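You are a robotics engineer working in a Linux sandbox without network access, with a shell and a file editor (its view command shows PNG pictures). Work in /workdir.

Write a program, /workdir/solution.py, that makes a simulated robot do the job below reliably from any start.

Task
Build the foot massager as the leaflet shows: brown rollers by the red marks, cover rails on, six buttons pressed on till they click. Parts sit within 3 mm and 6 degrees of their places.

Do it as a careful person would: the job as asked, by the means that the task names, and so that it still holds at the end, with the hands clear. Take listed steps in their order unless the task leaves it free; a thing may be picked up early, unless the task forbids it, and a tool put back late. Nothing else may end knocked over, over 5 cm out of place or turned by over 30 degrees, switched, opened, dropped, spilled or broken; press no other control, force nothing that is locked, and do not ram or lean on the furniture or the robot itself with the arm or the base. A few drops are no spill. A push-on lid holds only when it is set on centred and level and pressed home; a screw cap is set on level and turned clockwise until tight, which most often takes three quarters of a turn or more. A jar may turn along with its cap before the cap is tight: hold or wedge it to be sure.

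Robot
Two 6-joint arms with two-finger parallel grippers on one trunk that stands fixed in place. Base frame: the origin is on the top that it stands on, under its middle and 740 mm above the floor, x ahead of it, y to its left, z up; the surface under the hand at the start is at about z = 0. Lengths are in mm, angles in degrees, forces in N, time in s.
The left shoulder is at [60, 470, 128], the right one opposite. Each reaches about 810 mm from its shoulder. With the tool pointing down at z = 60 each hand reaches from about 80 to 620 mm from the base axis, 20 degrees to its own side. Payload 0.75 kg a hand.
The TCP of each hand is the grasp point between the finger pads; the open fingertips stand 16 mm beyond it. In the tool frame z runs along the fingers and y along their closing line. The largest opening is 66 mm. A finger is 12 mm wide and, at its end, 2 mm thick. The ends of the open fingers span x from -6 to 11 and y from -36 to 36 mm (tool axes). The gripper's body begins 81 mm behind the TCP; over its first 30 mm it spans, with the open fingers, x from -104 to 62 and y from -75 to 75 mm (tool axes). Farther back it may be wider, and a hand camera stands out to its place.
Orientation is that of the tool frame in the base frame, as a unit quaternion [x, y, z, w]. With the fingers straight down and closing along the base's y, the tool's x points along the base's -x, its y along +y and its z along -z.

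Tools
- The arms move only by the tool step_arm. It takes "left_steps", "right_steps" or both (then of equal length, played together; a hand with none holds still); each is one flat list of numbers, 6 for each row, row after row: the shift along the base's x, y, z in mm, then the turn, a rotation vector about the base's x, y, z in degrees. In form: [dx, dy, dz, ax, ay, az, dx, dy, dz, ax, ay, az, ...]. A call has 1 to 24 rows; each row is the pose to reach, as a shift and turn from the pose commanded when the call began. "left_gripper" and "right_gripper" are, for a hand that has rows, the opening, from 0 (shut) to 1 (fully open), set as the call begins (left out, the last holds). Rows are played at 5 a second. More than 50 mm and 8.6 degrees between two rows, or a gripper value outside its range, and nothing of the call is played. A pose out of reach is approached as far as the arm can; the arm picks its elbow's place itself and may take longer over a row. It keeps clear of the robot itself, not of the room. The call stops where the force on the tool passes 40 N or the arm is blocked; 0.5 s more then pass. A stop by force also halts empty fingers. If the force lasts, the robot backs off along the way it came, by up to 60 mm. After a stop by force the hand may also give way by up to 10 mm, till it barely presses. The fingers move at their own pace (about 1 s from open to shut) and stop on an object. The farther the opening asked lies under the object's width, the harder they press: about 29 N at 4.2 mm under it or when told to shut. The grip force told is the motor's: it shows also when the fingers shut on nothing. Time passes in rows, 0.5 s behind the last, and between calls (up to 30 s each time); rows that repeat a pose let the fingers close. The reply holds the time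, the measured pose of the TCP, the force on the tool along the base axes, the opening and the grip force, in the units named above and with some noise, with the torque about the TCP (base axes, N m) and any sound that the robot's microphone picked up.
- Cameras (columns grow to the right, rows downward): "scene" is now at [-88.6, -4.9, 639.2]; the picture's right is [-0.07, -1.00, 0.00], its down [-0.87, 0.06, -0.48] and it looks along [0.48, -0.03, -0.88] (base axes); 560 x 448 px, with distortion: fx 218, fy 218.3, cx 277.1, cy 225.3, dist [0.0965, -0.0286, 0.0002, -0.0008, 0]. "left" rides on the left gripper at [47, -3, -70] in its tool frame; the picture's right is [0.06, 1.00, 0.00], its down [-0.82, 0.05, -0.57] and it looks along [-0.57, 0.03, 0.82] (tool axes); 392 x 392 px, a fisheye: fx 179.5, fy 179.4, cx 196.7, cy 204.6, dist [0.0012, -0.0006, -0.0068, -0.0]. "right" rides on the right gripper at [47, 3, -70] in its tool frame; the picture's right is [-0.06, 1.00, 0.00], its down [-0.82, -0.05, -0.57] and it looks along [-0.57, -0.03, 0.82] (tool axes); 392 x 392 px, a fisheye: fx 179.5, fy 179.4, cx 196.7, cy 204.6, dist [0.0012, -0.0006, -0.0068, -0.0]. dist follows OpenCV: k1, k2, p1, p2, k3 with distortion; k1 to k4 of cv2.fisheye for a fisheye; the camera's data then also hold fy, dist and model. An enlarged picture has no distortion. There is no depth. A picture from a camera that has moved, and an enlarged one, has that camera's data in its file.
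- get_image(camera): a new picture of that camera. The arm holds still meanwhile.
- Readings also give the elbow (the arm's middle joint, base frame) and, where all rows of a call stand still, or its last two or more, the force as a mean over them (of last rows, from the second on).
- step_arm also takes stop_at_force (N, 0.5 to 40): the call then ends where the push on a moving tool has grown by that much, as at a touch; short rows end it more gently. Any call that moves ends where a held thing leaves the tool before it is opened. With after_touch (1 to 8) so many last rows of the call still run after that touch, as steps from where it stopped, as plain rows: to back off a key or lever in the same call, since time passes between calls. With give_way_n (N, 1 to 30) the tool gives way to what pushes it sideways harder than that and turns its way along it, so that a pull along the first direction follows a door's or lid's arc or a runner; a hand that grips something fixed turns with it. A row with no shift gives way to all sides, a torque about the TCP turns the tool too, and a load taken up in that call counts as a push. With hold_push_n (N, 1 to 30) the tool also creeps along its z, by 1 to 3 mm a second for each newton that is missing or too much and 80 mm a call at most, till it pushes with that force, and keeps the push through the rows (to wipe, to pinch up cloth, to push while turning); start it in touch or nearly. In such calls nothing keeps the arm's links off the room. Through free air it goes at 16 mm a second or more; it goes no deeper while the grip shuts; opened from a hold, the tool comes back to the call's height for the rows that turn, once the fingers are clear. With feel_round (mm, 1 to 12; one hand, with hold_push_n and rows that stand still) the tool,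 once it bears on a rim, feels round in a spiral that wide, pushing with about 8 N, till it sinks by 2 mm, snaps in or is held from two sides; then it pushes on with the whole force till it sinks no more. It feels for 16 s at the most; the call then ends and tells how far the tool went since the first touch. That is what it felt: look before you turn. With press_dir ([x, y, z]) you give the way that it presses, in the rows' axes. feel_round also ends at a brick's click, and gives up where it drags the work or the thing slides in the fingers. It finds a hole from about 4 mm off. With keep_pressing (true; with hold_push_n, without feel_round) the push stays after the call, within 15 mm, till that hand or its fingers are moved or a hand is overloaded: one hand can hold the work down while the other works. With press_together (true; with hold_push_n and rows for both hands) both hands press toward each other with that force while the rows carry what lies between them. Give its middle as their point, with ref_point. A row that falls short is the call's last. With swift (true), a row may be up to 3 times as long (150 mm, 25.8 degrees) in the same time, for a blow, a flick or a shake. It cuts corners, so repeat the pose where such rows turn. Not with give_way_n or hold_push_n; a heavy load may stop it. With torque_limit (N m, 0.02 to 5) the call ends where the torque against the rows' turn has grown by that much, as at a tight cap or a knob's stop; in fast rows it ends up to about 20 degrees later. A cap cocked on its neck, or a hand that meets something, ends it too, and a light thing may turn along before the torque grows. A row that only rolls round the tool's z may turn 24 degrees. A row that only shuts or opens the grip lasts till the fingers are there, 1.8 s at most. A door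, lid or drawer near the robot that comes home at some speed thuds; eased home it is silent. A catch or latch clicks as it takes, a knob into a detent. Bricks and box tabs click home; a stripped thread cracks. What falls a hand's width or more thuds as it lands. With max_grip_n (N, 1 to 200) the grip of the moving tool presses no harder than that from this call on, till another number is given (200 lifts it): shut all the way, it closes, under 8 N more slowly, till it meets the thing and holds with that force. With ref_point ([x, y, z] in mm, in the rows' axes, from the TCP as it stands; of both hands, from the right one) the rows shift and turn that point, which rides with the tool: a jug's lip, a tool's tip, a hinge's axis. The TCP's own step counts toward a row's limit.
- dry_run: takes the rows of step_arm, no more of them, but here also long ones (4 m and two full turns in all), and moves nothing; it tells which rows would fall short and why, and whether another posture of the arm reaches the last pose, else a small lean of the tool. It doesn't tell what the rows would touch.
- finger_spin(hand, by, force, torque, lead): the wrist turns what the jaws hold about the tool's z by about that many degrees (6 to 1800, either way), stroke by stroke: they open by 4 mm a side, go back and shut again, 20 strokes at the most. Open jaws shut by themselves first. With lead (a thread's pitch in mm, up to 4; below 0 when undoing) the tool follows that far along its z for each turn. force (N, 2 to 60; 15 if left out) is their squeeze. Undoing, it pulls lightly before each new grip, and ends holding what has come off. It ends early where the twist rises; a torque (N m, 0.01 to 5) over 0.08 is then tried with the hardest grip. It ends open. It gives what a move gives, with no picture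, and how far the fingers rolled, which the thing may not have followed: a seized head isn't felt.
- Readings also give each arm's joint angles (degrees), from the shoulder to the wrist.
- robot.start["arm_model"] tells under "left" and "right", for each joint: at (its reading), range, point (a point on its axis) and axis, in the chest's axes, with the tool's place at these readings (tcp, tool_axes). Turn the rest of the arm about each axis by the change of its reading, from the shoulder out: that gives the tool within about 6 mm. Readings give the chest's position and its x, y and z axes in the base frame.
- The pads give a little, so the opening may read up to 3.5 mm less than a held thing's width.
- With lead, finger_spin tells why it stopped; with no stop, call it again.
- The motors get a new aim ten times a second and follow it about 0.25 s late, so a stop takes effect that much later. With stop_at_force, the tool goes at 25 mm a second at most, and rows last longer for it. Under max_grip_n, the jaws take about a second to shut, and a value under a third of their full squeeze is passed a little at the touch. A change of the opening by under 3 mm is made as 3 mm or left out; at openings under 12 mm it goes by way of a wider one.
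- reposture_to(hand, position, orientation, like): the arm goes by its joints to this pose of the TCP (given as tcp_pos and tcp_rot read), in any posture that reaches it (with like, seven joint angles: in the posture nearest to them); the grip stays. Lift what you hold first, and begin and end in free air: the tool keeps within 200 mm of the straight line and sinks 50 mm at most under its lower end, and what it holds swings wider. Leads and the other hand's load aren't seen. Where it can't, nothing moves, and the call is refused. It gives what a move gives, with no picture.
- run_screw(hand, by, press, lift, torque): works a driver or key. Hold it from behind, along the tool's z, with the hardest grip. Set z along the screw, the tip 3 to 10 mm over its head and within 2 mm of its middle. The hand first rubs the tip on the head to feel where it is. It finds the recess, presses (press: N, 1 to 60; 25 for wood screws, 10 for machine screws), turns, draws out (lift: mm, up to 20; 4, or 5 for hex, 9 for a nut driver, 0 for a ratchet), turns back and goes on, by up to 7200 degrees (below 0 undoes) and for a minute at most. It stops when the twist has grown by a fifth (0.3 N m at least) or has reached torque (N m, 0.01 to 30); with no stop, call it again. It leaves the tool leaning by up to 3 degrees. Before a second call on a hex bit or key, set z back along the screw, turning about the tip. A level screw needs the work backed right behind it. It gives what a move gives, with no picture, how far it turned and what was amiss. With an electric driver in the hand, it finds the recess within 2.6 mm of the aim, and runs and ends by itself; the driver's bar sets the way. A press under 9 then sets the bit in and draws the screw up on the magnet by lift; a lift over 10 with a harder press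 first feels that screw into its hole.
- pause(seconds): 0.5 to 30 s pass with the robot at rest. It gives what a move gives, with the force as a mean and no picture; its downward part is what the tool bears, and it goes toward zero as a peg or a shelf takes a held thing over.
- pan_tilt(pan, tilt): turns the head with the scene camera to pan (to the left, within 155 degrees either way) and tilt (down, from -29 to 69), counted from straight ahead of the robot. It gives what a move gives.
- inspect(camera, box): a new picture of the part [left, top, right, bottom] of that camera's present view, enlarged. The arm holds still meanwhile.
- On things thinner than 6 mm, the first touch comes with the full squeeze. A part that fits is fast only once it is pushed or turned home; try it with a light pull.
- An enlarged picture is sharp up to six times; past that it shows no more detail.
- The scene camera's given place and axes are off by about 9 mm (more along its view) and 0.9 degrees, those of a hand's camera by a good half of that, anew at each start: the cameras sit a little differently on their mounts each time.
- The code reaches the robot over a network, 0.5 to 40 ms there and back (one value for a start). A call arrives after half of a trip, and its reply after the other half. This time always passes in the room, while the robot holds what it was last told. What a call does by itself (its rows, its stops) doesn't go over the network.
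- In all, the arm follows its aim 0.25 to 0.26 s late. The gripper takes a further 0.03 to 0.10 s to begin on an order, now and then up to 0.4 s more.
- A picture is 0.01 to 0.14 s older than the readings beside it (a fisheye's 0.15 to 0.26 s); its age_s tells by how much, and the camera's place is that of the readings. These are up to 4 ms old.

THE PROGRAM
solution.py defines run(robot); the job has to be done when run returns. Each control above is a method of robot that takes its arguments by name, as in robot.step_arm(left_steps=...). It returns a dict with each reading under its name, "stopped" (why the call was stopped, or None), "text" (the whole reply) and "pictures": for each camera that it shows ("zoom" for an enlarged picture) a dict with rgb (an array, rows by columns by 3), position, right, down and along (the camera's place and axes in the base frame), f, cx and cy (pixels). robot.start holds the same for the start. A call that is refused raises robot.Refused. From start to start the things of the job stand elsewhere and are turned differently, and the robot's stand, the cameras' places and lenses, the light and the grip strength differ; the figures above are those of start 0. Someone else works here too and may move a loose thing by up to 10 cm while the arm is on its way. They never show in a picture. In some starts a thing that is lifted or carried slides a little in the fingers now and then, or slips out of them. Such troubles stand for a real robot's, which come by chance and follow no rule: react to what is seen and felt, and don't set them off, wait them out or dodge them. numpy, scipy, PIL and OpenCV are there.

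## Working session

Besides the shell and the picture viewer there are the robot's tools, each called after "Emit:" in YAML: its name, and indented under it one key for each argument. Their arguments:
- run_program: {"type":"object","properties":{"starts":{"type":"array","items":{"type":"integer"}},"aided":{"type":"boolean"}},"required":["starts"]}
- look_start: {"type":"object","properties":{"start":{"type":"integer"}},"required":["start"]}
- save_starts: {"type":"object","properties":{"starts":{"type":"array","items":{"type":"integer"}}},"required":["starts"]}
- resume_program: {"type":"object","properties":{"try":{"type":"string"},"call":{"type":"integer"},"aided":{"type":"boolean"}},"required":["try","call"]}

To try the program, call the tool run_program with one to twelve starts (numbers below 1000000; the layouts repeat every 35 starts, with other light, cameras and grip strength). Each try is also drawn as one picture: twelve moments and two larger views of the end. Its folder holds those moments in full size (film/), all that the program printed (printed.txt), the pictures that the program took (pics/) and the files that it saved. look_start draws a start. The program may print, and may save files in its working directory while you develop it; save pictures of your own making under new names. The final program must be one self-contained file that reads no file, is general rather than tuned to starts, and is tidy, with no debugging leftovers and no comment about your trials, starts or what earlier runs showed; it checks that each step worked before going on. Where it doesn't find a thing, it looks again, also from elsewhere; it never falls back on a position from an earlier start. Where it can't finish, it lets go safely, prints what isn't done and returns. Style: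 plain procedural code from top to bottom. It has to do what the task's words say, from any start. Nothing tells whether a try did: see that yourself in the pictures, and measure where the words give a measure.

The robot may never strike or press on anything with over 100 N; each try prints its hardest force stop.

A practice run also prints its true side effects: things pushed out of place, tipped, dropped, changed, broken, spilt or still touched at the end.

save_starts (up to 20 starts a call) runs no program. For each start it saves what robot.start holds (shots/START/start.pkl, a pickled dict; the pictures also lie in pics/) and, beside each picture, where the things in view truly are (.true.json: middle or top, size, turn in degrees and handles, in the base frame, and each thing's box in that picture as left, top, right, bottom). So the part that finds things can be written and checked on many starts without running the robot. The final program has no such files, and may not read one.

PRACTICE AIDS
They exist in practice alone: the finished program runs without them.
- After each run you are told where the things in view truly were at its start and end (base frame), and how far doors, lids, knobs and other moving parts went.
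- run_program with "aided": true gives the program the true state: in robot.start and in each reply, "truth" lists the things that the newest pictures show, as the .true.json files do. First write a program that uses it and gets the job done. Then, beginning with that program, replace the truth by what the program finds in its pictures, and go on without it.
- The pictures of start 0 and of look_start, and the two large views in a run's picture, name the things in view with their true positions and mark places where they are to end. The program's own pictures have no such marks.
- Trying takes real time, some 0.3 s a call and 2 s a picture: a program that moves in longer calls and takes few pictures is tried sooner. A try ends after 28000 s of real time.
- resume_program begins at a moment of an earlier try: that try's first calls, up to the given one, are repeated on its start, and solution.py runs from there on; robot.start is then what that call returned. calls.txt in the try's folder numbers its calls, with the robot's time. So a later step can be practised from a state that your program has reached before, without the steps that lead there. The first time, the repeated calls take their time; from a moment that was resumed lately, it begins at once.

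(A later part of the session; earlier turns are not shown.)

```bash
cd /workdir; cat src/50_survey.py
```

```text
# ---------------------------------------------------------------- finding things by their colours

def colour_classes(colours, grey):
    """Which of the colours are those of the things of the job, given the table's grey."""
    L = np.log((colours + 4) / (grey + 4))
    chroma = L[..., [0, 2]] - L[..., [1]]
    hue, strength = heading(chroma), norm(chroma, axis=-1)
    warm = (strength > 0.16) & (hue > -85) & (hue < 15)
    dark = hue - 25 * L[..., 1] > -33
    red = warm & (chroma[..., 0] > 0.62) & (hue > -30)
    return {"wood": warm & ~dark, "brown": warm & dark & ~red & (L[..., 1] > -1.5), "red": red,
            "green": (strength > 0.25) & (abs(hue) > 165) | (strength > 0.25) & (hue < -110),
            "blue": (strength > 0.2) & (hue > 90) & (hue < 135)}


def table_grey(colours):
    L = np.log(colours[colours.min(-1) > 0.6 * np.median(colours)] + 4)
    chroma, middle = L[:, [0, 2]] - L[:, [1]], np.array([0.05, 0.0])
    for radius in (0.2, 0.15, 0.1, 0.06):
        near = norm(chroma - middle, axis=1) <= max(radius, norm(chroma - middle, axis=1).min())
        middle = np.median(chroma[near], 0)
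    return np.exp(np.median(L[near], 0)) - 4


def roughness(view):
    """How much fine pattern there is round each pixel."""
    brightness = np.log(view["image"].sum(2) + 30)
    return cv2.GaussianBlur(np.minimum(abs(brightness - cv2.GaussianBlur(brightness, (0, 0), 2)), 0.04), (0, 0), 2.5)


def top_view(views, height, leaflet):
    """The colour classes at the table's cells, where the views see them at this height."""
    cells = CELLS + height * UP
    colours, seen = np.zeros((*cells.shape[:2], 4), np.float32), np.zeros(cells.shape[:2], bool)
    for view in views:
        uv = pixels(view, cells)
        inside = in_picture(view, uv, 1)
        colours[inside], seen = sample(np.dstack([view["rgb"], roughness(view)]), uv)[inside], seen | inside
    eye, P = carry(inv(leaflet["pose"]), views[0]["pose"][:3, 3]), carry(inv(leaflet["pose"]), cells)
    crossing = P + (eye - P) * (P[..., :1] / (P[..., :1] - eye[0]))
    seen &= ~((P[..., 0] > 0) & (abs(crossing[..., 1:]) < np.add(leaflet["half"][1:], 6)).all(-1))
    classes = colour_classes(colours[..., :3], table_grey(colours[seen, :3]))
    classes["ribs"] = (classes["wood"] | classes["brown"]) & (colours[..., 3] > 0.026)
    return {name: (mask & seen).astype(np.float32) for name, mask in classes.items()}


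def footprint(half, yaw, offsets):
    """Which of the offsets lie in a turned rectangle, or in a disc where it has a single measure."""
    P = offsets @ about("z", yaw)[:2, :2]
    return norm(P, axis=-1) < half[0] if len(half) == 1 else (abs(P) < half).all(-1)


def best_footprints(mask, half, step, least):
    """The poses at which the mask fills such a footprint and is empty around it, the best first."""
    count, yaws, scores = int((norm(half) + 14) / CELL) + 1, range(0, 180 if len(half) == 2 else 1, step), []
    offsets = grid(*[np.arange(-count, count + 1) * CELL] * 2).reshape(2 * count + 1, -1, 2)
    for yaw in yaws:
        core = footprint(half, yaw, offsets)
        rim = footprint(np.add(half, 13), yaw, offsets) & ~footprint(np.add(half, 4), yaw, offsets)
        score = cv2.filter2D(mask, -1, core / core.sum() - 0.6 * rim / rim.sum(), borderType=cv2.BORDER_CONSTANT)
        scores.append(cv2.GaussianBlur(score, (0, 0), 1))
    score, best, found = np.max(scores, 0), np.argmax(scores, 0).ravel(), []
    while score.max() > least and len(found) < 30:
        found.append(pose(about("z", yaws[best[score.argmax()]]), CELLS.reshape(-1, 3)[score.argmax()]))
        score[covered(found[-1], np.multiply(half, 1.6))] = 0
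    return found


def covered(T, half):
    """Which of the table's cells lie in the footprint at T."""
    return footprint(half, heading(T[:3, 0]), CELLS[..., :2] - T[:2, 3])


def best_rim(view, field, rim, half, rough, ranges):
    """The pose of a box's foot at which the field is highest inside its rim and lowest outside.

    The rough guess is for x, y, the turn and the lean; the search goes by the ranges round the first three."""
    best, loose = np.r_[rough, 1.0], [[-3, 0, 3], [-0.02, 0, 0.02]] if rough[3] else [[0], [0]]
    for steps in ([np.arange(-r, r + 1, step) for r, step in zip(ranges, (6, 6, 3))] + [[0], [0]],
                  [np.arange(-6, 7, 2)] * 2 + [np.arange(-2, 2.1, 0.5)] + loose):
        tries = best + grid(*steps)
        T = pose(about("z", tries[:, 2]) @ about("y", tries[:, 3]) * tries[:, 4, None, None], tries[:, :3] * [1, 1, 0])
        inner, outer = (np.concatenate([sample(field, pixels(view, carry(piece, (rim + UP) * half + d * np.trunc(rim))))
                                        for piece in np.array_split(T, 4)]) for d in (-7, 7))
        best = tries[np.clip(inner - outer, -0.4, 0.4).mean(1).argmax()]
    return pose(about("z", best[2]) @ about("y", best[3]), best[:3] * [1, 1, 0])


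def find_room(view):
    """The leaflet, a bright leaning board; the basket, a bluish box; and the wall behind the grey table."""
    image, along = view["image"], np.linspace(-0.85, 0.85, 12)
    brightness, blueness = np.log(image.sum(2) + 10), np.log((image[..., 2] + 10) / (image[..., 0] + 10))
    rim = np.r_[grid([0], along, [-1, 1]), grid([0], [-1, 1], along)]
    leaflet = best_rim(view, brightness, rim, LEAFLET_HALF, [550, 0, 0, 32], [108, 216, 15])
    rim = np.r_[grid([-1], along, [-1]), grid(along, [-1], [-1]), grid([1], along, [1]), grid(along, [1], [1])]
    basket = best_rim(view, blueness, rim, BASKET_HALF, [450, 560, 0, 0], [150, 150, 30])
    rim = np.r_[grid([-1, 1], along, [0]), grid(along, [-1], [0])]
    table = best_rim(view, blueness, rim, TABLE_HALF, [340, 60, 0, 0], [90, 120, 6])
    boxes = (("leaflet", leaflet, [3, 0, 0], LEAFLET_HALF), ("basket", basket, [0, 0, 0], BASKET_HALF),
             ("wall", table, [TABLE_HALF[0] + 62, 0, 0], (50, 900, 400)))
    return [{"kind": kind, "pose": T @ pose(p=shift + half * UP), "half": half} for kind, T, shift, half in boxes]


def find_frame(top):
    """The frame's rough pose in a top view, or None."""
    for T in best_footprints(top["wood"] + top["red"] + top["brown"] + top["green"], (126, 108), 4, 0.55)[:1]:
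        turns = T @ pose(about("z", [0, 90, 180, 270]))
        marks = [(top["red"][covered(turned @ pose(p=[0, -96, 0]), (95, 22))].sum()
                  + top["brown"][covered(turned @ pose(p=[0, -68, 0]), (95, 22))].sum()) for turned in turns]
        if max(marks) > 300 / CELL ** 2:
            return {"kind": "frame", "pose": turns[np.argmax(marks)]}
    return None


def in_sight(eye, things):
    """Which of the table's cells, at the height of a roller's axle, the eye sees past the things."""
    cells = CELLS[::2, ::2] + 16 * UP
    return ~hidden(cells.reshape(-1, 3), eye, things, 3).reshape(cells.shape[:2]).repeat(2, 0).repeat(2, 1)


def borne_out(views, part):
    """Whether the edges in the sharpest of the views bear out a part that was found by its colour."""
    view = max(views, key=lambda view: in_picture(view, pixels(view, corners(part, 0))).mean() ** 3
               * pixels_per_mm(view, part["pose"]))
    for spread in (5, 2.5):
        part = locate([view], part, [], spread_of(part, spread, spread))
    return agreement([view], part, []) > 0.6


def find_loose(views, top, free, supports):
    """The rough poses of the parts in the free cells of the views' top view at the height of a roller's axle."""
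    parts, taken, eye, heights = [], np.zeros_like(free), views[0]["pose"][:3, 3], np.arange(70, -1, -2)[:, None]
    for kind, colour in (("rail", "wood"), ("ribbed", "wood"), ("green", "green"), ("smooth", "brown"),
                         ("ribbed", "ribs"), ("button", "brown")):
        half = {"rail": (104, 11), "button": (10,)}.get(kind, (43, 15))
        for T in best_footprints(top[colour] * free * ~taken, half, *((3, 0.55) if kind == "rail" else (9, 0.4))):
            places = eye + (raised(T, 16)[:3, 3] - eye) * (eye[2] - heights - RESTING[kind]) / (eye[2] - 16)
            borne = np.any([distance(thing, places - (RESTING[kind] + 1) * UP) < 0 for thing in supports], 0)
            part = {"kind": kind, "pose": pose(T[:3, :3] @ UPRIGHT[kind], places[np.argmax(borne | (heights.T == 0))])}
            if taken[covered(T, half)].mean() < 0.3 and borne_out(views, part):
                parts.append(part)
                taken |= covered(T, np.add(half, 7))
    return parts


def opened(mask, size):
    """The mask without what is narrower than so many cells."""
    return cv2.morphologyEx(mask, cv2.MORPH_OPEN, np.ones((size, size)))


def find_mats(top, free):
    """The blue mats that the parts lie on."""
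    blue = opened(top["blue"], 3)
    filled = np.maximum(blue, 0.6 * (top["wood"] + top["brown"] + top["green"])) * free
    return [{"kind": "mat", "pose": raised(T, MAT_HALF[2]), "half": MAT_HALF}
            for T in best_footprints(filled, MAT_HALF[:2], 2, 0.5) if blue[covered(T, MAT_HALF[:2])].mean() > 0.3][:2]
```

```bash
cd /workdir; cat src/60_room.py
```

```text
# ---------------------------------------------------------------- keeping clear

def make_seats():
    """The places of the parts in the frame's axes, step by step as the leaflet has them."""
    steps = [[(kind, pose(p=[side * WALLS[2] / 2, y, AXLE_HEIGHT])) for side in (-1, 1)]
             for kind, y in zip(ROWS, SLOTS)]
    steps.append([("rail", pose(about("z", 90), [x, 0, WALL_TOP + RAIL_HALF[2]])) for x in WALLS])
    steps.append([("button", pose(UPRIGHT["button"], [x, y, WALL_TOP + 2 * RAIL_HALF[2] + RESTING["button"]]))
                  for x, y in grid(WALLS, PEGS)])
    return [[{"kind": kind, "place": place, "filled": False} for kind, place in step] for step in steps]


def make_world(robot):
    arms = [make_arm(robot.start, hand) for hand in ("left", "right")]
    posts = [(-20, 0, 40, 700), (-20, 0, 63, 150)]
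    posts += [(*arm["shoulder"][:2], radius, height) for arm in arms for radius, height in ((112, 135), (92, 250))]
    return {"robot": robot, "arms": arms, "steps": make_seats(), "frame": None, "loose": [], "furnishings": [],
            "scene error": np.eye(4), "troubles": [],
            "posts": [{"kind": "post", "pose": pose(p=[x, y, height / 2]), "half": (radius, radius, height / 2)}
                      for x, y, radius, height in posts]}


def seated(world, seat):
    return {"kind": seat["kind"], "pose": world["frame"]["pose"] @ seat["place"]}


def all_seats(world, filled):
    return [seat for step in world["steps"] for seat in step if seat["filled"] == filled]


def assembly(world):
    """The frame and the parts that are on it."""
    return [] if world["frame"] is None else [world["frame"]] + [seated(world, seat) for seat in all_seats(world, True)]


def mats(world):
    return [thing for thing in world["furnishings"] if thing["kind"] == "mat"]


def everything(world):
    return world["posts"] + world["furnishings"] + world["loose"] + assembly(world)


def hand_points(opening):
    """Points on the fingers, the gripper and the wrist in the tool's axes, and the room that each needs."""
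    x0, x1, y0, y1 = finger_section(back := np.array([0, 2.5, 5, 8, 12, 16, 21, 27, 34, 42, 51, 60]))
    finger = np.concatenate([np.stack([x0 + share * (x1 - x0), side * (opening / 2 + y), FINGERTIP - back], 1)
                             for share in (0, 0.5, 1) for y in (y0, y1) for side in (-1, 1)])
    body = np.r_[grid([-20, 25], np.linspace(-75, 75, 8), [-81, -110]), grid([35, 62], [-14, 14], [-57, -85]),
                 grid([-20, 25], np.multiply([-1, -0.5, 0.5, 1], opening / 2 + 36), [-55]),
                 grid(np.linspace(-104, -25, 5), [-25, 0, 25], [-81, -135]),
                 grid([-45, 45], [-45, 45], [-130, -170, -210, -245])]
    return np.r_[finger, body], np.r_[1.0 + 0.1 * (FINGERTIP - finger[:, 2]), np.full(len(body), 9.0)]


def part_points(part):
    """Points along a part's axis, and the room that each needs."""
    length, radius = {"rail": (105, 13), "button": (0, 12)}.get(part["kind"], (53, 16))
    points = carry(part["pose"], grid(np.linspace(-length, length, 1 + length // 7), [0], [0]))
    return points, np.full(len(points), radius)


def clearance(points, room, things, floor=0.0):
    """How much more room than they need these points have, from the things and from the floor."""
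    least = (points[..., 2] - room).min() - floor
    low, high = points.reshape(-1, 3).min(0), points.reshape(-1, 3).max(0)
    for thing in things:
        middle = thing["pose"][:3, 3]
        if norm(np.clip(middle, low, high) - middle) < thing_size(thing) + 40:
            least = min(least, (distance(thing, points) - room).min())
    return least


def load_points(arm, opening=None):
    """The points of the hand and of what it holds."""
    pieces = [hand_points(arm["opening"] if opening is None else opening)]
    pieces += [part_points(arm["held"])] if arm["held"] else []
    return [np.concatenate(piece) for piece in zip(*pieces)]


def drawn_back(tool, height):
    """The tool's pose, drawn up by this height, square to its closing line."""
    way = UP - tool[..., 2:3, 1] * tool[..., :3, 1]
    return pose(tool[..., :3, :3], tool[..., :3, 3] + height * way / np.maximum(way[..., 2:], 0.4))


def hovering(tool, points, room):
    """The tool's pose, drawn up till all its points are at travelling height."""
    return drawn_back(tool, max(0.0, TRAVEL_HEIGHT - (carry(tool, points)[:, 2] - room).min()))


def travel(world, arm, tool, opening=None):
    """Takes the tool to this pose on an arc that keeps clear of everything, once the other arm is out of the way."""
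    for other in world["arms"]:
        if other is not arm:
            park(world, other)
    return fly(world, arm, tool, opening)


def fly(world, arm, tool, opening=None):
    robot, things = world["robot"], everything(world)
    points, room = load_points(arm, max(arm["opening"], opening or 0))
    above = hovering(tool_pose(arm), points, room)
    for _ in range(2):
        if above[2, 3] > tool_pose(arm)[2, 3] + 8:
            attain(robot, arm, above, 20)
    goal, lifts = readings_for(arm, tool), (0, 5, 10, 16, 24, 34, 46)
    spare = [min(8, clearance(carry(tool_pose(arm, arc(arm["q"], goal, 24, lift)[2:-2]), points), room, things,
                              TRAVEL_HEIGHT - 20)) for lift in lifts]
    options = {} if opening is None else {arm["hand"] + "_gripper": min(opening / 66, 1.0)}
    return attain(robot, arm, tool, 40, lifts[np.argmax(spare)], **options)


def park(world, arm):
    """Takes the arm to its own side, where it hides nothing."""
    tool = pose(DOWN, np.multiply(PARK, [1, arm["side"], 1]))
    arm["parked"] = arm["parked"] or fly(world, arm, tool) or fly(world, arm, tool)


# ---------------------------------------------------------------- looking

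def box_around(view, points, margin):
    uv, size = pixels(view, points).reshape(-1, 2), np.array(view["rgb"].shape[1::-1])
    return np.r_[np.clip(uv.min(0) - margin, 0, size - 24), np.clip(uv.max(0) + margin, 24, size)].astype(int).tolist()


def scene_view(world, points=None):
    """A picture from the head: the whole view, or these points enlarged."""
    if points is None:
        picture = world["robot"].get_image(camera="scene")["pictures"]["scene"]
    else:
        box = box_around(world["scene"], points, 2)
        picture = world["robot"].inspect(camera="scene", box=box)["pictures"]["zoom"]
    return make_view(picture, world["scene error"] @ told_camera(picture))


def hand_view(world, arm, points=None):
    """A picture from the hand: the whole view, or these points enlarged."""
    robot, hand = world["robot"], arm["hand"]
    if points is None:
        picture = robot.get_image(camera=hand)["pictures"][hand]
    else:
        lens = dict(arm["lens"], pose=tool_pose(arm) @ arm["mount"])
        picture = robot.inspect(camera=hand, box=box_around(lens, points, 4))["pictures"]["zoom"]
    arm["q"] = inverse(arm, told_camera(picture) @ inv(arm["told mount"]))
    return make_view(picture, tool_pose(arm) @ arm["mount"])


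def corners(thing, margin):
    """The corners of a box around the thing."""
    half = {"button": (10, 10, 10), "rail": RAIL_HALF, "frame": (124, 106, 30)}.get(thing["kind"], (53, 15, 15))
    middle = 30 * UP if thing["kind"] == "frame" else 0
    return carry(thing["pose"], middle + grid(*[(-1, 1)] * 3) * np.add(half, margin))


def close_views(world, arm, part, margin):
    """Enlarged pictures of a part from the hand; of a rail, one for each end."""
    if part["kind"] != "rail":
        return [hand_view(world, arm, corners(part, margin))]
    box = grid(*[(-1, 1)] * 3) * np.add((10, 10, 4), margin)
    return [hand_view(world, arm, carry(part["pose"], box + [x, 0, 0])) for x in PEGS]


def fit_frame(world, views, rough, spread, others=()):
    """The frame as the views show it near the rough pose, or None."""
    parts = [{"kind": seat["kind"], "pose": seat["place"]} for seat in all_seats(world, True)]
    frame = fit_shape(views, dict(rough, parts=parts), others, spread, (2.5, 1.5, 0.8, 0.6))
    return frame if frame["agreement"] > 0.3 and frame["share"] > 0.42 else None


def look_at_frame(world, arm, seat, shift):
    """Measures from the hand where the frame stands, most closely at this seat. Tells whether it is where it was."""
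    others, T = [fingers(arm)] + ([held_part(arm)] if arm["held"] else []), world["frame"]["pose"]
    views = [hand_view(world, arm)] + close_views(world, arm, seated(world, seat), 14)
    level = {"kind": "frame", "pose": pose(about("z", heading(T[:3, 0])), T[:3, 3] * [1, 1, 0])}
    frame = fit_frame(world, views, level, [shift, shift, 0.7, 0.2, 0.2, shift / 2], others)
    if frame is None or frame["agreement"] < 0.45 or norm(gap(frame["pose"], level["pose"])) > 9:
        return False
    world["frame"] = frame
    return True


def axle_evidence(view, roller):
    """Above zero where the view shows the bare metal of the nearer axle end just beyond the body, else below."""
    eye = carry(inv(roller["pose"]), view["pose"][:3, 3])
    line = [np.sign(eye[0]) * np.array([x, 0, 0]) + r * unit(eye * [0, 1, 1]) for x, r in ((41, 14), (50, AXLE_RADIUS))]
    uv = pixels(view, carry(roller["pose"], np.add(np.array(line)[:, None], grid(*[(-0.8, 0, 0.8)] * 3))))
    body, axle = np.log(np.median(sample(view["image"], uv), 1) + 6).std(1)
    return float(np.interp(axle / (body + 0.01), [0.4, 0.9], [1, -1])) if in_picture(view, uv).all() else 0.0


def with_merit(views, part):
    bonus = np.mean([axle_evidence(view, part) for view in views]) if part["kind"] in ROLLERS else 0
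    return dict(part, merit=part["agreement"] + 0.1 * bonus)


def fit_part(views, rough, others, spread):
    """The part as the views show it near the rough pose. A roller is also tried one rib further each way."""
    fits = [fit_shape(views, rough, others, spread)]
    if rough["kind"] in RIBS and spread[0] > 2:
        fits += [fit_shape(views, dict(rough, pose=fits[0]["pose"] @ pose(p=[x, 0, 0])), others, np.divide(spread, 2))
                 for x in np.multiply(RIBS[rough["kind"]], [-1, 1])]
    return max((with_merit(views, fit) for fit in fits), key=lambda fit: fit["merit"])


def hole_evidence(view, button):
    """Above zero where the view shows the dark hole as it should, below zero where it should but doesn't."""
    hole = carry(button["pose"], [-RESTING["button"], 0, 0])
    if angle_between(hole - view["pose"][:3, 3], button["pose"][:3, 0]) > 72:
        return 0.0
    inner, outer = (sample(view["image"], pixels(view, carry(button["pose"], circle([-9, 0, 0], r, "x", 12)[0]))[None])
                    for r in (2.2, 6.7))
    return float(np.interp(np.median(inner[..., 0]) / np.median(outer[..., 0]), [0.65, 0.85], [1, -1]))


def lies_flat(middle, things):
    """Whether a button there rests on the bare table or well on a mat, with nothing to lean on."""
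    for thing in things:
        if thing["kind"] == "mat":
            if -2 < (abs(carry(inv(thing["pose"]), middle)) - MAT_HALF)[:2].max() < 16:
                return False
        elif distance(thing, middle) < 13:
            return False
    return True


def fit_button(views, rough, others):
    """As fit_part, for a button that may stand or lie any way round. Only one that lies flat is known well."""
    rough = dict(rough, pose=pose(UPRIGHT["button"], rough["pose"][:3, 3]))
    middle = fit_part(views, rough, others, [6, 6, 6, 0.01, 0.01, 0.01])["pose"][:3, 3]
    flat = lies_flat(middle, others)
    axes = np.r_[grid([0], [-90, 90]), grid(np.arange(0, 360, 15), [0]), grid(np.arange(0, 360, 30), [-58, 58])]
    fits = []
    for yaw, slope in axes[:26] if flat else axes:
        part = dict(rough, pose=pose(about("z", yaw) @ about("y", slope), middle))
        singly = [(view, refine([view], part, others, [1.5] * 3 + [0.01] * 3, (4, 2.5, 1.5, 0.8))) for view in views]
        borne = np.mean([agreement([view], fit, others) for view, fit in singly])
        merit = borne + 0.4 * sum(hole_evidence(view, fit) for view, fit in singly) + 0.04 * (slope == -90)
        place = np.mean([fit["pose"][:3, 3] for _, fit in singly], 0)
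        fits.append(dict(part, pose=pose(part["pose"][:3, :3], place), agreement=borne, merit=merit, flat=flat))
    return max(fits, key=lambda fit: fit["merit"])


def survey(world):
    """Looks the table over from the head, with the arms out of the way. Tells whether the frame is found."""
    for arm in world["arms"]:
        park(world, arm)
    world["scene"], known = scene_view(world), world["frame"]
    leaflet, basket, wall = find_room(world["scene"])
    views = [world["scene"]] + [scene_view(world, grid(xs, ys, [0])) for xs in ((300, 780), (-30, 340))
                                for ys in ((-520, 30), (-30, 520))]
    top, eye = top_view(views, 16, leaflet), world["scene"]["pose"][:3, 3]
    rough = find_frame(top)
    if rough is None:
        return False
    unmoved = known is not None and norm(gap(known["pose"], rough["pose"]) * [1, 1, 0, 0, 0, 4]) < 40
    seeds = [pose(p=[x, 0, 0]) @ rough["pose"] for x in (-16, 0, 16)] + ([known["pose"]] if unmoved else [])
    view = scene_view(world, corners(rough, 15))
    fits = [fit_frame(world, [view], dict(rough, pose=T), [5, 5, 8, 1, 1, 2]) for T in seeds]
    frame = max(filter(None, fits), key=lambda fit: fit["agreement"], default=None)
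    furnishings = [leaflet, basket, wall] + find_mats(top_view(views, 8, leaflet), in_sight(eye, [basket]))
    world.update(frame=frame or (known if unmoved else rough), leaflet=leaflet, furnishings=furnishings)
    free = in_sight(eye, assembly(world) + [basket]) & ~covered(world["frame"]["pose"], (128, 110))
    parts = find_loose(views, top, free, mats(world))
    world["loose"] = parts + [part for part in world["loose"] if part.get("sought") and is_new(part, parts)]
    return frame is not None


def is_new(part, parts):
    """Whether none of the parts is this one, seen before."""
    return all(other["kind"] != part["kind"] or norm((other["pose"] - part["pose"])[:2, 3]) > 18 for other in parts)


# ---------------------------------------------------------------- calibration

def find_mount(robot, arm):
    """Finds how the hand's camera sits, from the fingers in its picture."""
    view = make_view(robot.start["pictures"][arm["hand"]], arm["told mount"])
    hand = locate([view], fingers(arm, np.eye(4)), [], [5, 5, 5, 0.5, 0.5, 0.5])
    hand = refine([view], hand, [], [3, 3, 3, 0.5, 0.5, 0.7])
    if hand["share"] > 0.5:
        arm["mount"] = inv(hand["pose"]) @ arm["told mount"]


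def viewpoints(world, arm, target, tilts, ranges):
    """Poses of the tool, the easiest first, from which the hand's camera sees the target above the fingers."""
    yaw, tilt, way = grid(np.arange(0, 360, 15), tilts, ranges).T
    tools = pose(about("z", yaw) @ DOWN @ about("y", tilt))
    camera = tools @ arm["mount"]
    tools[:, :3, 3] = target - unit(camera[:, :3, 2] - 0.3 * camera[:, :3, 1]) * way[:, None] - camera[:, :3, 3]
    points, room = load_points(arm)
    costs = strain(arm, tools)
    return np.array([tools[k] for k in np.argsort(costs) if costs[k] < 1.5
                     and clearance(carry(tools[k], points), room, everything(world), TRAVEL_HEIGHT - 20) > 15])


def visit(world, target):
    """Takes the nearest arm that can to where its camera sees the target. Gives that arm, or None."""
    for arm in sorted(world["arms"], key=lambda arm: norm(arm["shoulder"] - target)):
        for tool in viewpoints(world, arm, target, (-20, 0, 20), (190, 240))[:1]:
            if travel(world, arm, tool):
                return arm
    return None


def unlike(arm, tools, count):
    """So many of the tool's poses, as unlike each other as may be."""
    q, chosen = inverse(arm, tools) * [1, 1, 1, 0.5, 1, 0.25], [0]
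    while len(chosen) < count:
        chosen.append(norm(q[:, None] - q[chosen], axis=2).min(1).argmax())
    return tools[sorted(chosen, key=lambda k: q[k, 5])]


def calibrate(world):
    """Finds the errors of the joints and of the cameras from views of the frame. Tells whether that worked."""
    arms, before, sightings = world["arms"], world["frame"]["pose"], []
    for number, arm in enumerate(arms):
        for tool in unlike(arm, viewpoints(world, arm, before[:3, 3], (-20, 0, 20), (230, 280)), 6):
            travel(world, arm, tool)
            view = hand_view(world, arm)
            rough = find_frame(top_view([view], 16, world["leaflet"]))
            frame = rough and fit_frame(world, [view], rough, [6, 6, 10, 3, 3, 2], [fingers(arm)])
            if frame:
                sightings.append((number, arm["q"], inv(frame["pose"]) @ view["pose"]))
    if np.bincount([number for number, _, _ in sightings], minlength=2).min() < 3:
        return False
    if not survey(world) or norm(gap(world["frame"]["pose"], before)[[0, 1, 5]]) > 4:
        return False
    start = pose(about("z", heading(before[:3, 0])), before[:3, 3] * [1, 1, 0])

    def unpack(x):
        return moved(start, [x[0], x[1], 0, 0, 0, x[2]]), x[3:15].reshape(2, 6), x[15:].reshape(2, 6)

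    def errors(x):
        frame, offsets, mounts = unpack(x)
        ahead, found = pose(p=100 * UP), []
        for number, q, camera in sightings:
            model = forward(arms[number], q + offsets[number])[0] @ arms[number]["mount"] @ twist(mounts[number])
            found.append(gap(frame @ camera @ ahead, model @ ahead) * [1, 1, 1, 3, 3, 3])
        unlikely = np.r_[x[:3] / [15, 15, 2], offsets.ravel() / 4, (mounts / np.repeat([0.6, 0.3], 3)).ravel()]
        return np.r_[np.ravel(found), unlikely]

    solution = least_squares(errors, least_squares(errors, np.zeros(27)).x, loss="soft_l1", f_scale=0.7)
    if np.median(abs(solution.fun[:6 * len(sightings)])) > 1:
        return False
    frame, offsets, mounts = unpack(solution.x)
    for arm, offset, mount in zip(arms, offsets, mounts):
        arm.update(offsets=offset, mount=arm["mount"] @ twist(mount))
    world["scene error"] = frame @ inv(world["frame"]["pose"]) @ world["scene error"]
    return survey(world)
```

```bash
cd /workdir; cat src/70_plan.py
```

```text
# ---------------------------------------------------------------- planning

def grips(kind):
    """Poses that such a part may have in the tool's axes, and what speaks against each.

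    In a tight spot a roller may be taken by the end of its axle, with the fingers leaning away from its body."""
    pitches = np.arange(-180, 180, 7.5) if kind == "button" else np.arange(-37.5, 46, 7.5)
    choices = grid(pitches, DEPTHS[kind], list(OFF_CENTRE[kind]))
    pitch, depth, along = choices[(abs(choices[:, 2]) < 50) | (choices[:, 0] * np.sign(choices[:, 2]) < -20)].T
    places = np.stack([0 * pitch + FINGER_MIDDLE, 0 * pitch, depth], 1)
    poses = pose(about("y", pitch) @ DOWN @ UPRIGHT[kind], places) @ pose(p=np.outer(-along, [1, 0, 0]))
    return poses, 0.4 * (depth - depth.min()) + [OFF_CENTRE[kind][shift] for shift in along]


def grip_width(kind, grip):
    """How wide the part is where the fingers take it."""
    by_axle = kind in ROLLERS and abs(carry(inv(grip), [FINGER_MIDDLE, 0, 8])[0]) > BODY_END - 2
    return 2 * AXLE_RADIUS if by_axle else WIDTHS[kind]


def alike(kind, T):
    """The poses in which such a part looks just as it does at T."""
    rolls = about("x", [0] if kind == "rail" else np.arange(0, 360, 7.5))
    turns = pose(rolls if kind == "button" else np.r_[rolls, about("z", 180) @ rolls])
    return (T[..., None, :, :] @ turns).reshape(-1, 4, 4)


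def effort(arm, tools):
    """What speaks against working with the tool in these poses, also that it has failed in one like them."""
    tilt, slope = angle_between(tools[..., :3, 2], -UP), 90 - angle_between(tools[..., :3, 1], UP)
    cost = strain(arm, tools) + (tilt / 32) ** 2 + (slope / 18) ** 2 + 0.5 * strain(arm, drawn_back(tools, 60))
    for T in arm["failed"]:
        cost = cost + (norm((tools - T)[..., :3, :] * [50, 50, 50, 1], axis=(-2, -1)) < 18)
    return np.where(tilt < 52, cost, np.inf)


def easiest(arm, grip, goals, opening, things, overlap=0):
    """The cost and the number of the goal that the arm serves best with this grip, clear of the things."""
    tools = goals @ inv(grip)
    costs, (points, room) = effort(arm, tools), hand_points(opening)
    for k in np.argsort(costs)[:26]:
        if costs[k] == np.inf:
            break
        path = np.array([drawn_back(tools[k], way) for way in (0, 12, 30, 55)])
        if clearance(carry(path, points), room, things, overlap) > -overlap:
            return costs[k], k
    return np.inf, None


def seat_goals(world, seats):
    return alike(seats[0]["kind"], np.array([seated(world, seat)["pose"] for seat in seats]))


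def ways_down(kind, grip):
    """The tool's tilts at which the part may be set on the table, with the work that is then still left."""
    tilts = np.arange(-45, 36, 2.5)
    leaning = angle_between(DOWN @ about("y", tilts) @ grip[:3, 0], UP)
    if kind == "button":
        left = np.select([leaning < 18, abs(leaning - 88) < 17], [leaning / 30, 5 + abs(leaning - 88) / 30], 20)
    else:
        left = abs(leaning - 90) / 3
    return tilts, left + (tilts / 45) ** 2


def ready_to_fit(part):
    return part["kind"] != "button" or part["pose"][2, 0] > 0.995 and part.get("flat", True)


def fitting_effort(arm, kind, grip, goals):
    """What speaks against fitting a part with this grip. A button is aimed best when seen along its axis."""
    if grip[2, 0 if kind == "button" else 2] > -0.6:
        return np.inf
    slant = angle_between(arm["mount"][:3, 3] - grip[:3, 3], grip[:3, 0]) if kind == "button" else 0
    return effort(arm, goals @ inv(grip)).min() + (slant / 15) ** 2


def plan(world, part, seats):
    """The best way to take the part: the arm, the grip, the opening and the part's pose that goes with it. Or None.

    Where there is little room, the fingers open less, and at the worst they brush past what is in the way."""
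    kind, things = part["kind"], [thing for thing in everything(world) if thing is not part]
    (poses, costs), starts, goals = grips(kind), alike(kind, part["pose"]), seat_goals(world, seats)
    options, best = [], {"cost": np.inf}
    fitting = [[CARE * fitting_effort(arm, kind, grip, goals) for grip in poses] for arm in world["arms"]]
    relay = RELAY + min(np.min(fitting), 15)
    for arm, onwards in zip(world["arms"], fitting):
        for grip, cost, onward in zip(poses, costs + effort(arm, starts @ inv(poses)[:, None]).min(1), onwards):
            if cost < np.inf:
                options.append((cost + relay + ways_down(kind, grip)[1].min(), arm, grip, False))
                options += [(cost + onward, arm, grip, True)] if ready_to_fit(part) else []
    for spare, overlap, penalty in SQUEEZES:
        for bound, arm, grip, direct in sorted(options, key=lambda option: option[0]):
            if bound + penalty >= best["cost"]:
                break
            opening = grip_width(kind, grip) + spare
            cost, k = easiest(arm, grip, starts, opening, things, overlap)
            cost += bound + penalty - effort(arm, starts @ inv(grip)).min()
            if direct and cost < best["cost"]:
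                onward = easiest(arm, grip, goals, WIDTHS[kind] + 5, things)[0]
                cost += CARE * (onward - effort(arm, goals @ inv(grip)).min())
            if cost < best["cost"]:
                best = {"cost": cost, "arm": arm, "grip": grip, "opening": opening + 1, "pose": starts[k],
                        "direct": direct, "tight": penalty > 0}
    return best if "arm" in best else None


def underside(part):
    """The height of the part's lowest point."""
    T = part["pose"]
    if part["kind"] == "rail":
        return carry(T, grid(*[(-1, 1)] * 3) * RAIL_HALF)[:, 2].min()
    s, r = PROFILES[part["kind"]]
    if part["kind"] in ROLLERS:
        s, r = np.r_[s, -AXLE_END, AXLE_END], np.r_[r, AXLE_RADIUS, AXLE_RADIUS]
    return T[2, 3] + (s * T[2, 0] - r * norm(T[:2, 0])).min()


def place_to_set_down(world, arm, seats):
    """A pose of the tool that sets its part on the bare table, where the work can best go on. Or None."""
    part, things, top = arm["held"], everything(world), top_view([scene_view(world)], 12, world["leaflet"])
    kind, (tilts, left) = part["kind"], ways_down(part["kind"], part["pose"])
    taken = opened(top["wood"] + top["brown"] + top["green"], 3)
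    taken = np.r_[CELLS[taken > 0, :2][::3], [[0, 0]]]
    spots = grid(np.arange(50, 500, 20), np.arange(-420, 421, 20), [5])
    spots = spots[np.min([distance(thing, spots) for thing in things], 0) > 32] * [1, 1, 0]
    goals = seat_goals(world, seats)
    taker = min(world["arms"], key=lambda other: norm(goals[:, :3, 3] - other["shoulder"], axis=1).min())
    (points, room), found = hand_points(arm["opening"] + 10), []
    for tilt, work in sorted(zip(tilts, left), key=lambda pair: pair[1])[:6]:
        tools = pose(about("z", np.arange(0, 360, 15)) @ DOWN @ about("y", tilt))
        height = 0.7 - underside(dict(part, pose=tools[0] @ part["pose"]))
        places = spots[:, None] + height * UP - (tools @ part["pose"])[:, :3, 3] * [1, 1, 0]
        tools = pose(tools[:, :3, :3], places).reshape(-1, 4, 4)
        far = norm(tools[:, :3, 3] - (taker if work < 5 else arm)["shoulder"], axis=1)
        costs = work + effort(arm, tools) + ((far - 380) / 160) ** 2
        for k in np.argsort(costs)[:600]:
            laid = dict(part, pose=tools[k] @ part["pose"])
            if costs[k] == np.inf or len(found) >= 6:
                break
            body, girth = part_points(laid)
            if (all(norm(gap(tools[k], other)) > 70 for _, other in found)
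                    and norm(body[:, None, :2] - taken, axis=2).min() > girth[0] + 12
                    and clearance(body, girth + 12, things, -50) > 0
                    and clearance(carry(tools[k], points), room, things, -2) > 0):
                onward = plan(world, at_rest(laid), seats) or {"cost": 100}
                found.append((work + effort(arm, tools[k]) + onward["cost"], tools[k]))
        if found:
            return min(found, key=lambda pair: pair[0])[1]
    return None


def at_rest(part):
    """The part as it lies once it is let go just over the table."""
    T, kind = part["pose"], part["kind"]
    if kind == "button" and T[2, 0] > 0.8:
        return {"kind": kind, "pose": pose(UPRIGHT[kind], [*T[:2, 3], RESTING[kind]])}
    height = WIDTHS[kind] / 2 if kind == "button" else RESTING[kind]
    return {"kind": kind, "pose": pose(about("z", heading(T[:3, 0])), [*T[:2, 3], height])}
```

```bash
cd /workdir; cat src/80_job.py
```

```text
# ---------------------------------------------------------------- taking a part

def spread_of(part, shift, swing):
    """How far a part's pose may be off. The roll of a turned part doesn't show, nor does a button's depth."""
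    if part["kind"] == "button":
        return np.r_[shift * (1 - 0.75 * abs(part["pose"][2, :3])), 0.01, 0.01, 0.01]
    return np.r_[[shift] * 3, swing / 2 if part["kind"] == "rail" else 0.01, swing, swing]


def hover_over(world, arm, tool, opening=None):
    points, room = load_points(arm, opening)
    return travel(world, arm, hovering(tool, points, room), opening)


def examine(world, part, job):
    """Looks at a loose part from the hand and corrects its pose. Tells whether it is there."""
    arm, views, opening = job["arm"], [], job["opening"]
    others = [thing for thing in everything(world) if thing is not part]
    if part["kind"] == "button":
        for tool in viewpoints(world, arm, part["pose"][:3, 3], (-25, -15), (190,))[:1]:
            travel(world, arm, tool, opening)
            views.append(hand_view(world, arm, corners(part, 12)))
    hover_over(world, arm, job["pose"] @ inv(job["grip"]), opening)
    views.append(hand_view(world, arm, corners(part, 12)))
    if part["kind"] == "button":
        for mat in mats(world):
            fit = fit_shape(views, mat, [part], [3, 3, 1, 0.1, 0.1, 0.5])
            mat["pose"] = fit["pose"] if fit["share"] > 0.5 and fit["count"] > 20 else mat["pose"]
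        found = fit_button(views, part, others)
    else:
        found = fit_part(views, part, others + [fingers(arm)], spread_of(part, 5, 5))
    if found["agreement"] < 0.6:
        return False
    part.update(pose=found["pose"], flat=found.get("flat", True))
    return True


def holds(arm):
    """Whether the opening is that of a grip on the part."""
    return abs(arm["opening"] - grip_width(arm["held"]["kind"], arm["held"]["pose"]) + 1.5) < 3


def look_at_held(world, arm, fresh=False):
    """Measures how the part sits in the fingers. Tells whether it is there."""
    part, kind, hand = arm["held"], arm["held"]["kind"], [fingers(arm, np.eye(4))]
    if not holds(arm):
        return False
    views = ([hand_view(world, arm)] if kind == "rail" else []) + close_views(world, arm, held_part(arm), 6)
    views = [dict(view, pose=arm["mount"]) for view in views]
    steady = refine(views, part, hand, spread_of(part, 0.7, 0.7), (1.5, 1.0, 0.7))
    steady = with_merit(views, dict(steady, agreement=agreement(views, steady, hand)))
    spread = [3, 3, 3, 0.01, 0.01, 0.01] if kind == "button" else spread_of(part, 4, 6) * [1, 0.2, 1, 1, 1, 0.3]
    free = fit_part(views, part, hand, spread)
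    if kind == "button" and not fresh and norm(gap(free["pose"], part["pose"])) < 3.2:
        steady = free = steady if norm(gap(steady["pose"], part["pose"])) > 0.8 else dict(steady, pose=part["pose"])
    found = free if fresh or free["merit"] > steady["merit"] + 0.06 else steady
    if found["merit"] < 0.62 and kind != "button":
        views = [dict(hand_view(world, arm), pose=arm["mount"])] + views[kind == "rail":]
        swung = [pose(about("y", angle), (x, 0, 8)) @ pose(p=-8 * UP) @ part["pose"]
                 for angle in range(-40, 41, 10) for x in (-8, 8)]
        free = max((fit_part(views, dict(part, pose=T), hand, spread) for T in swung), key=lambda fit: fit["merit"])
        found = free if free["merit"] > found["merit"] + 0.1 else found
    if found["merit"] > 0.5:
        arm["held"] = {"kind": kind, "pose": found["pose"]}
    return found["merit"] > 0.5


def let_go(world, arm):
    """Takes the push off the arm, opens the fingers a little and draws them up and away."""
    robot, width = world["robot"], grip_width(arm["held"]["kind"], arm["held"]["pose"])
    relax(robot, arm)
    set_fingers(robot, arm, max(arm["opening"] + 6.5, width + 5, 13))
    arm["held"] = None
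    attain(robot, arm, drawn_back(tool_pose(arm), 30), 6)


def grasp(world, part, job):
    """Lowers the open fingers round the part, shuts them and lifts. Tells whether the hand then holds the part."""
    robot, arm, grip, target = world["robot"], job["arm"], job["grip"], dict(part, pose=job["pose"])
    others = [thing for thing in everything(world) if thing is not part]
    if not hover_over(world, arm, drawn_back(target["pose"] @ inv(grip), 30), job["opening"]):
        return False
    if not attain(robot, arm, drawn_back(target["pose"] @ inv(grip), 28)):
        return False
    view = hand_view(world, arm, corners(target, 8))
    target = fit_part([view], target, others + [fingers(arm)], spread_of(target, 2, 1.5))
    tool = target["pose"] @ inv(grip)
    if target["agreement"] < 0.55:
        return False
    if job["tight"] or job["opening"] < 20:
        settle(robot, arm, np.eye(4), drawn_back(tool, 16), [1, 1, 0.5, 0.5, 0.5, 0.5], 4)
    if not reach(robot, arm, drawn_back(tool, 3), 6):
        return False
    if not settle(robot, arm, grip, target["pose"], [0.8, 0.8, 0.8, 0.5, 0.5, 0.5], 4):
        relax(robot, arm)
    if norm(gap(tool, tool_pose(arm))[:3]) > 7:
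        return False
    arm["taken at"] = tool_pose(arm)
    set_fingers(robot, arm, 0)
    arm["held"] = {"kind": part["kind"], "pose": pose(grip[:3, :3], (inv(arm["taken at"]) @ target["pose"])[:3, 3])}
    arm["held"]["pose"][1, 3] = 0
    if holds(arm):
        reach(robot, arm, drawn_back(arm["taken at"], 30), 8)
        if look_at_held(world, arm, fresh=True):
            return True
        if arm["opening"] > 2:
            reach(robot, arm, raised(arm["taken at"], 2), 6)
    let_go(world, arm)
    return False


def take(world, part, seats):
    """Picks the part up. Gives the job that it was taken for, or None where that failed."""
    job = plan(world, part, seats)
    job = job and examine(world, part, job) and plan(world, part, seats)
    if job and grasp(world, part, job):
        world["loose"] = [thing for thing in world["loose"] if thing is not part]
        return job
    if job:
        job["arm"]["failed"].append(job["pose"] @ inv(job["grip"]))
    return None


# ---------------------------------------------------------------- putting a part down

def lower(robot, arm, goal, step, guided=-np.inf):
    """Lowers the held part to the goal, or till it bears on something. Gives the height that is left.

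    Below the height at which its seat guides it, it is no longer steered sideways, so that it doesn't jam."""
    anchor, heights, pushes = arm["held"]["pose"], [], []
    weights = np.array([1, 1, 1, 0.5, 0.5, 0.1 if arm["held"]["kind"] == "button" else 0.7])
    for _ in range(30):
        here = tool_pose(arm) @ anchor
        heights.append(here[2, 3] - goal[2, 3])
        pushes.append(arm["force"][2])
        stalled = len(heights) > 6 and heights[-7] - heights[-1] < 1.5
        bears = len(heights) > 1 and heights[-2] - heights[-1] < 1 and pushes[-1] > pushes[0] + 7
        if heights[-1] < 0.7 or stalled or bears or not holds(arm):
            break
        aim = goal if heights[-1] > guided else raised(here, -heights[-1])
        if nudge(robot, arm, anchor, raised(aim, max(heights[-1] - step, -0.4)), weights)["stopped"]:
            break
    return held_part(arm)["pose"][2, 3] - goal[2, 3]


def set_down(world, arm, seats):
    """Sets the held part on the table, or else back where it was taken from. Tells whether it lies there."""
    robot = world["robot"]
    if arm["opening"] > 2:
        tool = place_to_set_down(world, arm, seats)
        hover_over(world, arm, arm["taken at"] if tool is None else tool)
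        look_at_held(world, arm)
    if arm["opening"] <= 2:
        arm["held"] = None
        return False
    goal = (arm["taken at"] if tool is None else tool) @ arm["held"]["pose"]
    height = 0.5 - underside(dict(arm["held"], pose=goal))
    goal = raised(goal, max(height, 0) if tool is None else height)
    reach(robot, arm, raised(goal, 8) @ inv(arm["held"]["pose"]))
    lies = lower(robot, arm, goal, 3) < 10 and holds(arm)
    world["loose"].append(at_rest(held_part(arm)))
    let_go(world, arm)
    return lies and tool is not None


def line_up(world, arm, seats):
    """Brings the held part just over one of the seats. Gives that seat and the part's goal, or None."""
    robot, kind = world["robot"], arm["held"]["kind"]
    for _ in range(4):
        goals, grip = seat_goals(world, seats), arm["held"]["pose"]
        _, k = easiest(arm, grip, goals, WIDTHS[kind] + 5, everything(world), 3)
        if k is None:
            return None
        seat, place = seats[k * len(seats) // len(goals)], inv(world["frame"]["pose"]) @ goals[k]
        above = raised(goals[k], GATES[kind] + 4) @ inv(grip)
        if norm(gap(above, tool_pose(arm)) * [1, 1, 0, 1, 1, 1]) > 12:
            if not (hover_over(world, arm, above) and look_at_held(world, arm)):
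                return None
            if norm(gap(arm["held"]["pose"], grip)) > 8:
                continue
            if not look_at_frame(world, arm, seat, 4):
                survey(world)
                continue
        grip = arm["held"]["pose"]
        reach(robot, arm, raised(world["frame"]["pose"] @ place, GATES[kind] + 4) @ inv(grip), 8)
        if not look_at_held(world, arm):
            return None
        if not look_at_frame(world, arm, seat, 2):
            survey(world)
        elif norm(gap(arm["held"]["pose"], grip)) < 8:
            return seat, world["frame"]["pose"] @ place
    return None


def has_entered(world, arm, goal):
    """Whether the held part is so far into its seat, at both ends, that it may be let go."""
    kind, grip = arm["held"]["kind"], arm["held"]["pose"]
    if not look_at_held(world, arm) and (kind == "button" or not holds(arm)):
        return False
    ends = grid((-1, 1), [0], [0]) * {"rail": PEGS[1], "button": 0}.get(kind, BODY_END)
    off = carry(held_part(arm)["pose"], ends) - carry(goal, ends)
    if kind == "button" and (norm(gap(arm["held"]["pose"], grip)) > 2 or norm(off[0, :2]) > 3):
        return False
    return norm(off[:, :2], axis=1).max() < 4.5 and off[:, 2].max() < ENTERED[kind]


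def push_home(world, arm, seat):
    """Pushes a part that was just let go down into its seat, with the tips of the shut fingers."""
    robot, tool, (x0, x1, _, _) = world["robot"], tool_pose(arm), finger_section(0)
    tip = pose(p=[x0 + 1.5 if tool[2, 0] > 0 else x1 - 1.5, 0, FINGERTIP])
    top = pose(tool[:3, :3], raised(seated(world, seat)["pose"], RESTING[seat["kind"]])[:3, 3])
    set_fingers(robot, arm, 0)
    attain(robot, arm, raised(top, 20) @ inv(tip), 6)
    settle(robot, arm, tip, raised(top, 12), AIMS["button"])
    bear_down(robot, arm, 20 if seat["kind"] == "button" else 8, 20)
    attain(robot, arm, raised(tool_pose(arm), 30), 6)
    set_fingers(robot, arm, 40)


def shows_in_place(world, seat, views, others=()):
    """Whether the views show the part of this seat in its place."""
    part, rest = seated(world, seat), [seated(world, other) for other in all_seats(world, True) if other is not seat]
    found = fit_part(views, part, [world["frame"], *rest, *others], spread_of(part, 2, 2) * [0.3, 1, 1, 1, 1, 1])
    off, sight = gap(found["pose"], part["pose"]), unit(part["pose"][:3, 3] - views[0]["pose"][:3, 3])
    return found["merit"] > RECOGNISED[seat["kind"]] and norm(np.cross(off[:3], sight)) < 3.5 and norm(off[3:]) < 5


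def sits(world, arm, seat):
    """Looks from the hand whether the seat's part is in its place."""
    views = close_views(world, arm, seated(world, seat), 12) + [hand_view(world, arm)] * (seat["kind"] == "rail")
    return shows_in_place(world, seat, views, [fingers(arm)])


def proves_empty(world, seat):
    """Goes to look at a seat from a hand. Tells whether that shows that its part is not in place."""
    for _ in range(2):
        arm = visit(world, seated(world, seat)["pose"][:3, 3])
        if arm and look_at_frame(world, arm, seat, 4):
            return not sits(world, arm, seat)
        survey(world)
    return False


def fit_on(world, arm, seats):
    """Puts the held part in one of the seats. Tells whether it sits there; if not, the hand may still hold it."""
    robot, kind = world["robot"], arm["held"]["kind"]
    for miss in MISSES[:4] if kind == "button" else MISSES:
        aim = line_up(world, arm, seats)
        if aim is None:
            return False
        seat, goal = aim
        shift = np.r_[about("z", heading(tool_pose(arm)[:3, 0])) @ miss, 0, 0, 0]
        settle(robot, arm, arm["held"]["pose"], raised(moved(goal, shift), GATES[kind]), AIMS[kind])
        arm["clicked"] = False
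        if kind == "button":
            bear_down(robot, arm, 16, 2, feel_round=3)
        else:
            lower(robot, arm, moved(goal, shift), 4, GUIDED[kind])
        left = held_part(arm)["pose"][2, 3] - goal[2, 3]
        if arm["clicked"] or has_entered(world, arm, goal):
            let_go(world, arm)
            if kind == "button" and not arm["clicked"] or kind == "rail" and left > 3 and not sits(world, arm, seat):
                push_home(world, arm, seat)
            seat["filled"] = arm["clicked"] or sits(world, arm, seat) or not proves_empty(world, seat)
            return seat["filled"]
        if not holds(arm):
            return False
        attain(robot, arm, raised(tool_pose(arm), GATES[kind] + 8 - left), 5)
        if kind == "button" and left < 5:
            break
    arm["failed"].append(goal @ inv(arm["held"]["pose"]))
    return False


# ---------------------------------------------------------------- the job

def troubles(world, part):
    """How often taking a part has failed at this place."""
    return sum(norm(place - part["pose"][:3, 3]) < 15 for place in world["troubles"])


def advance(world, seats):
    """Brings one part into one of the seats, or nearer to that. Tells whether all went as it should."""
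    parts = [part for part in world["loose"] if part["kind"] == seats[0]["kind"]]
    jobs = [(plan(world, part, seats), part) for part in parts]
    jobs = [(job["cost"] + 4 * troubles(world, part) - 20 * part.get("sought", 0), part) for job, part in jobs if job]
    if not jobs:
        world["troubles"] += [part["pose"][:3, 3] for part in parts]
        return False
    part = min(jobs, key=lambda pair: pair[0])[1]
    job = take(world, part, seats)
    if job is None:
        world["troubles"].append(part["pose"][:3, 3])
        part["sought"] = False
        return False
    arm = job["arm"]
    squarely = part["kind"] != "button" or abs(arm["opening"] - 19.5) < 1.1
    if job["direct"] and squarely and fit_on(world, arm, seats):
        return True
    return arm["held"] is not None and set_down(world, arm, seats)


def missing(world, kind):
    """Whether fewer loose parts of this kind are known than are still needed."""
    known = sum(part["kind"] == kind and troubles(world, part) < 3 for part in world["loose"])
    return known < sum(seat["kind"] == kind for seat in all_seats(world, False))


def askew(world, view, kind):
    """A roller or rail that the view shows in, or on top of, a seat that counts as empty; as a list."""
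    family = ROLLERS if kind in ROLLERS else ("rail",) * (kind == "rail")
    seeds = [{"kind": kind, "pose": raised(seated(world, seat)["pose"], height)} for seat in all_seats(world, False)
             if seat["kind"] in family for height in (2, 21 if kind == "rail" else 9)]
    fits = [fit_part([view], seed, assembly(world), spread_of(seed, 5, 6)) for seed in seeds]
    fits = [fit for fit in fits if fit["merit"] > 0.5 and fit["pose"][2, 3] > (38 if kind == "rail" else 24)]
    return sorted(fits, key=lambda fit: -fit["merit"])[:1]


def search(world, kind):
    """Looks for missing parts from the hands: on the frame, round it, and over the rest of the table."""
    frame = world["frame"]
    near = carry(frame["pose"], np.r_[[30 * UP], grid((-150, 150), (-130, 130), [0])])
    for number, target in enumerate(np.r_[near, grid((140, 500), (-330, 330), [0])]):
        arm = visit(world, target) if missing(world, kind) else None
        if arm is None:
            continue
        view, parts = hand_view(world, arm), []
        eye, free = view["pose"][:3, 3], covered(pose(p=target), (200,))
        if number == 0:
            parts = askew(world, hand_view(world, arm, corners(frame, 10)), kind)
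        if kind in ("ribbed", "rail"):
            free &= in_sight(eye, assembly(world)) & ~covered(frame["pose"], (130, 112))
        else:
            free &= in_sight(eye, [part for part in assembly(world) if part["kind"] in ("smooth", "button", kind)])
        top = top_view([view], 16, world["leaflet"])
        parts += find_loose([view], top, free, mats(world) + assembly(world))
        for part in parts:
            if part["kind"] == kind and troubles(world, part) < 3 and is_new(part, world["loose"]):
                world["loose"].append({"kind": kind, "pose": part["pose"], "sought": True})


def fill(world, step):
    """Fills the seats of one step. Tells whether that was done."""
    failures = 0
    for _ in range(10 + 8 * len(step)):
        seats = [seat for seat in step if not seat["filled"]]
        if not seats or failures > 10 + 2 * len(step):
            break
        if not advance(world, seats):
            failures += 1
            survey(world)
            search(world, step[0]["kind"])
    return all(seat["filled"] for seat in step)


def review(world):
    """Checks every part on the frame from the head, and from a hand where that leaves a doubt."""
    survey(world)
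    view, doubtful = scene_view(world, corners(world["frame"], 10)), []
    for seat in all_seats(world, True):
        doubtful += [] if shows_in_place(world, seat, [view]) else [seat]
    for seat in doubtful:
        seat["filled"] = False
        seat["filled"] = not proves_empty(world, seat)


def build(world):
    """Puts on the rollers, the rails and the buttons, and checks each layer before the next one covers it."""
    for layer in (world["steps"][:-2], world["steps"][-2:-1], world["steps"][-1:]):
        for _ in range(3):
            if not all(fill(world, step) for step in layer):
                return
            review(world)
            if all(seat["filled"] for step in layer for seat in step):
                break
        else:
            return


def run(robot):
    world = make_world(robot)
    for arm in world["arms"]:
        find_mount(robot, arm)
    try:
        for pan, tilt in HEAD_POSES:
            robot.pan_tilt(pan=pan, tilt=tilt)
            if survey(world) and calibrate(world):
                build(world)
                break
    except robot.Refused as refusal:
        print("The robot refused a call:", refusal)
    for arm in world["arms"]:
        if arm["held"]:
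            set_down(world, arm, [seat for seat in all_seats(world, False) if seat["kind"] == arm["held"]["kind"]])
        park(world, arm)
    left = [NAMES[seat["kind"]] for seat in all_seats(world, False)]
    print("Not done; these parts are not in their places: " + ", ".join(left) if left else "The massager is built.")
```

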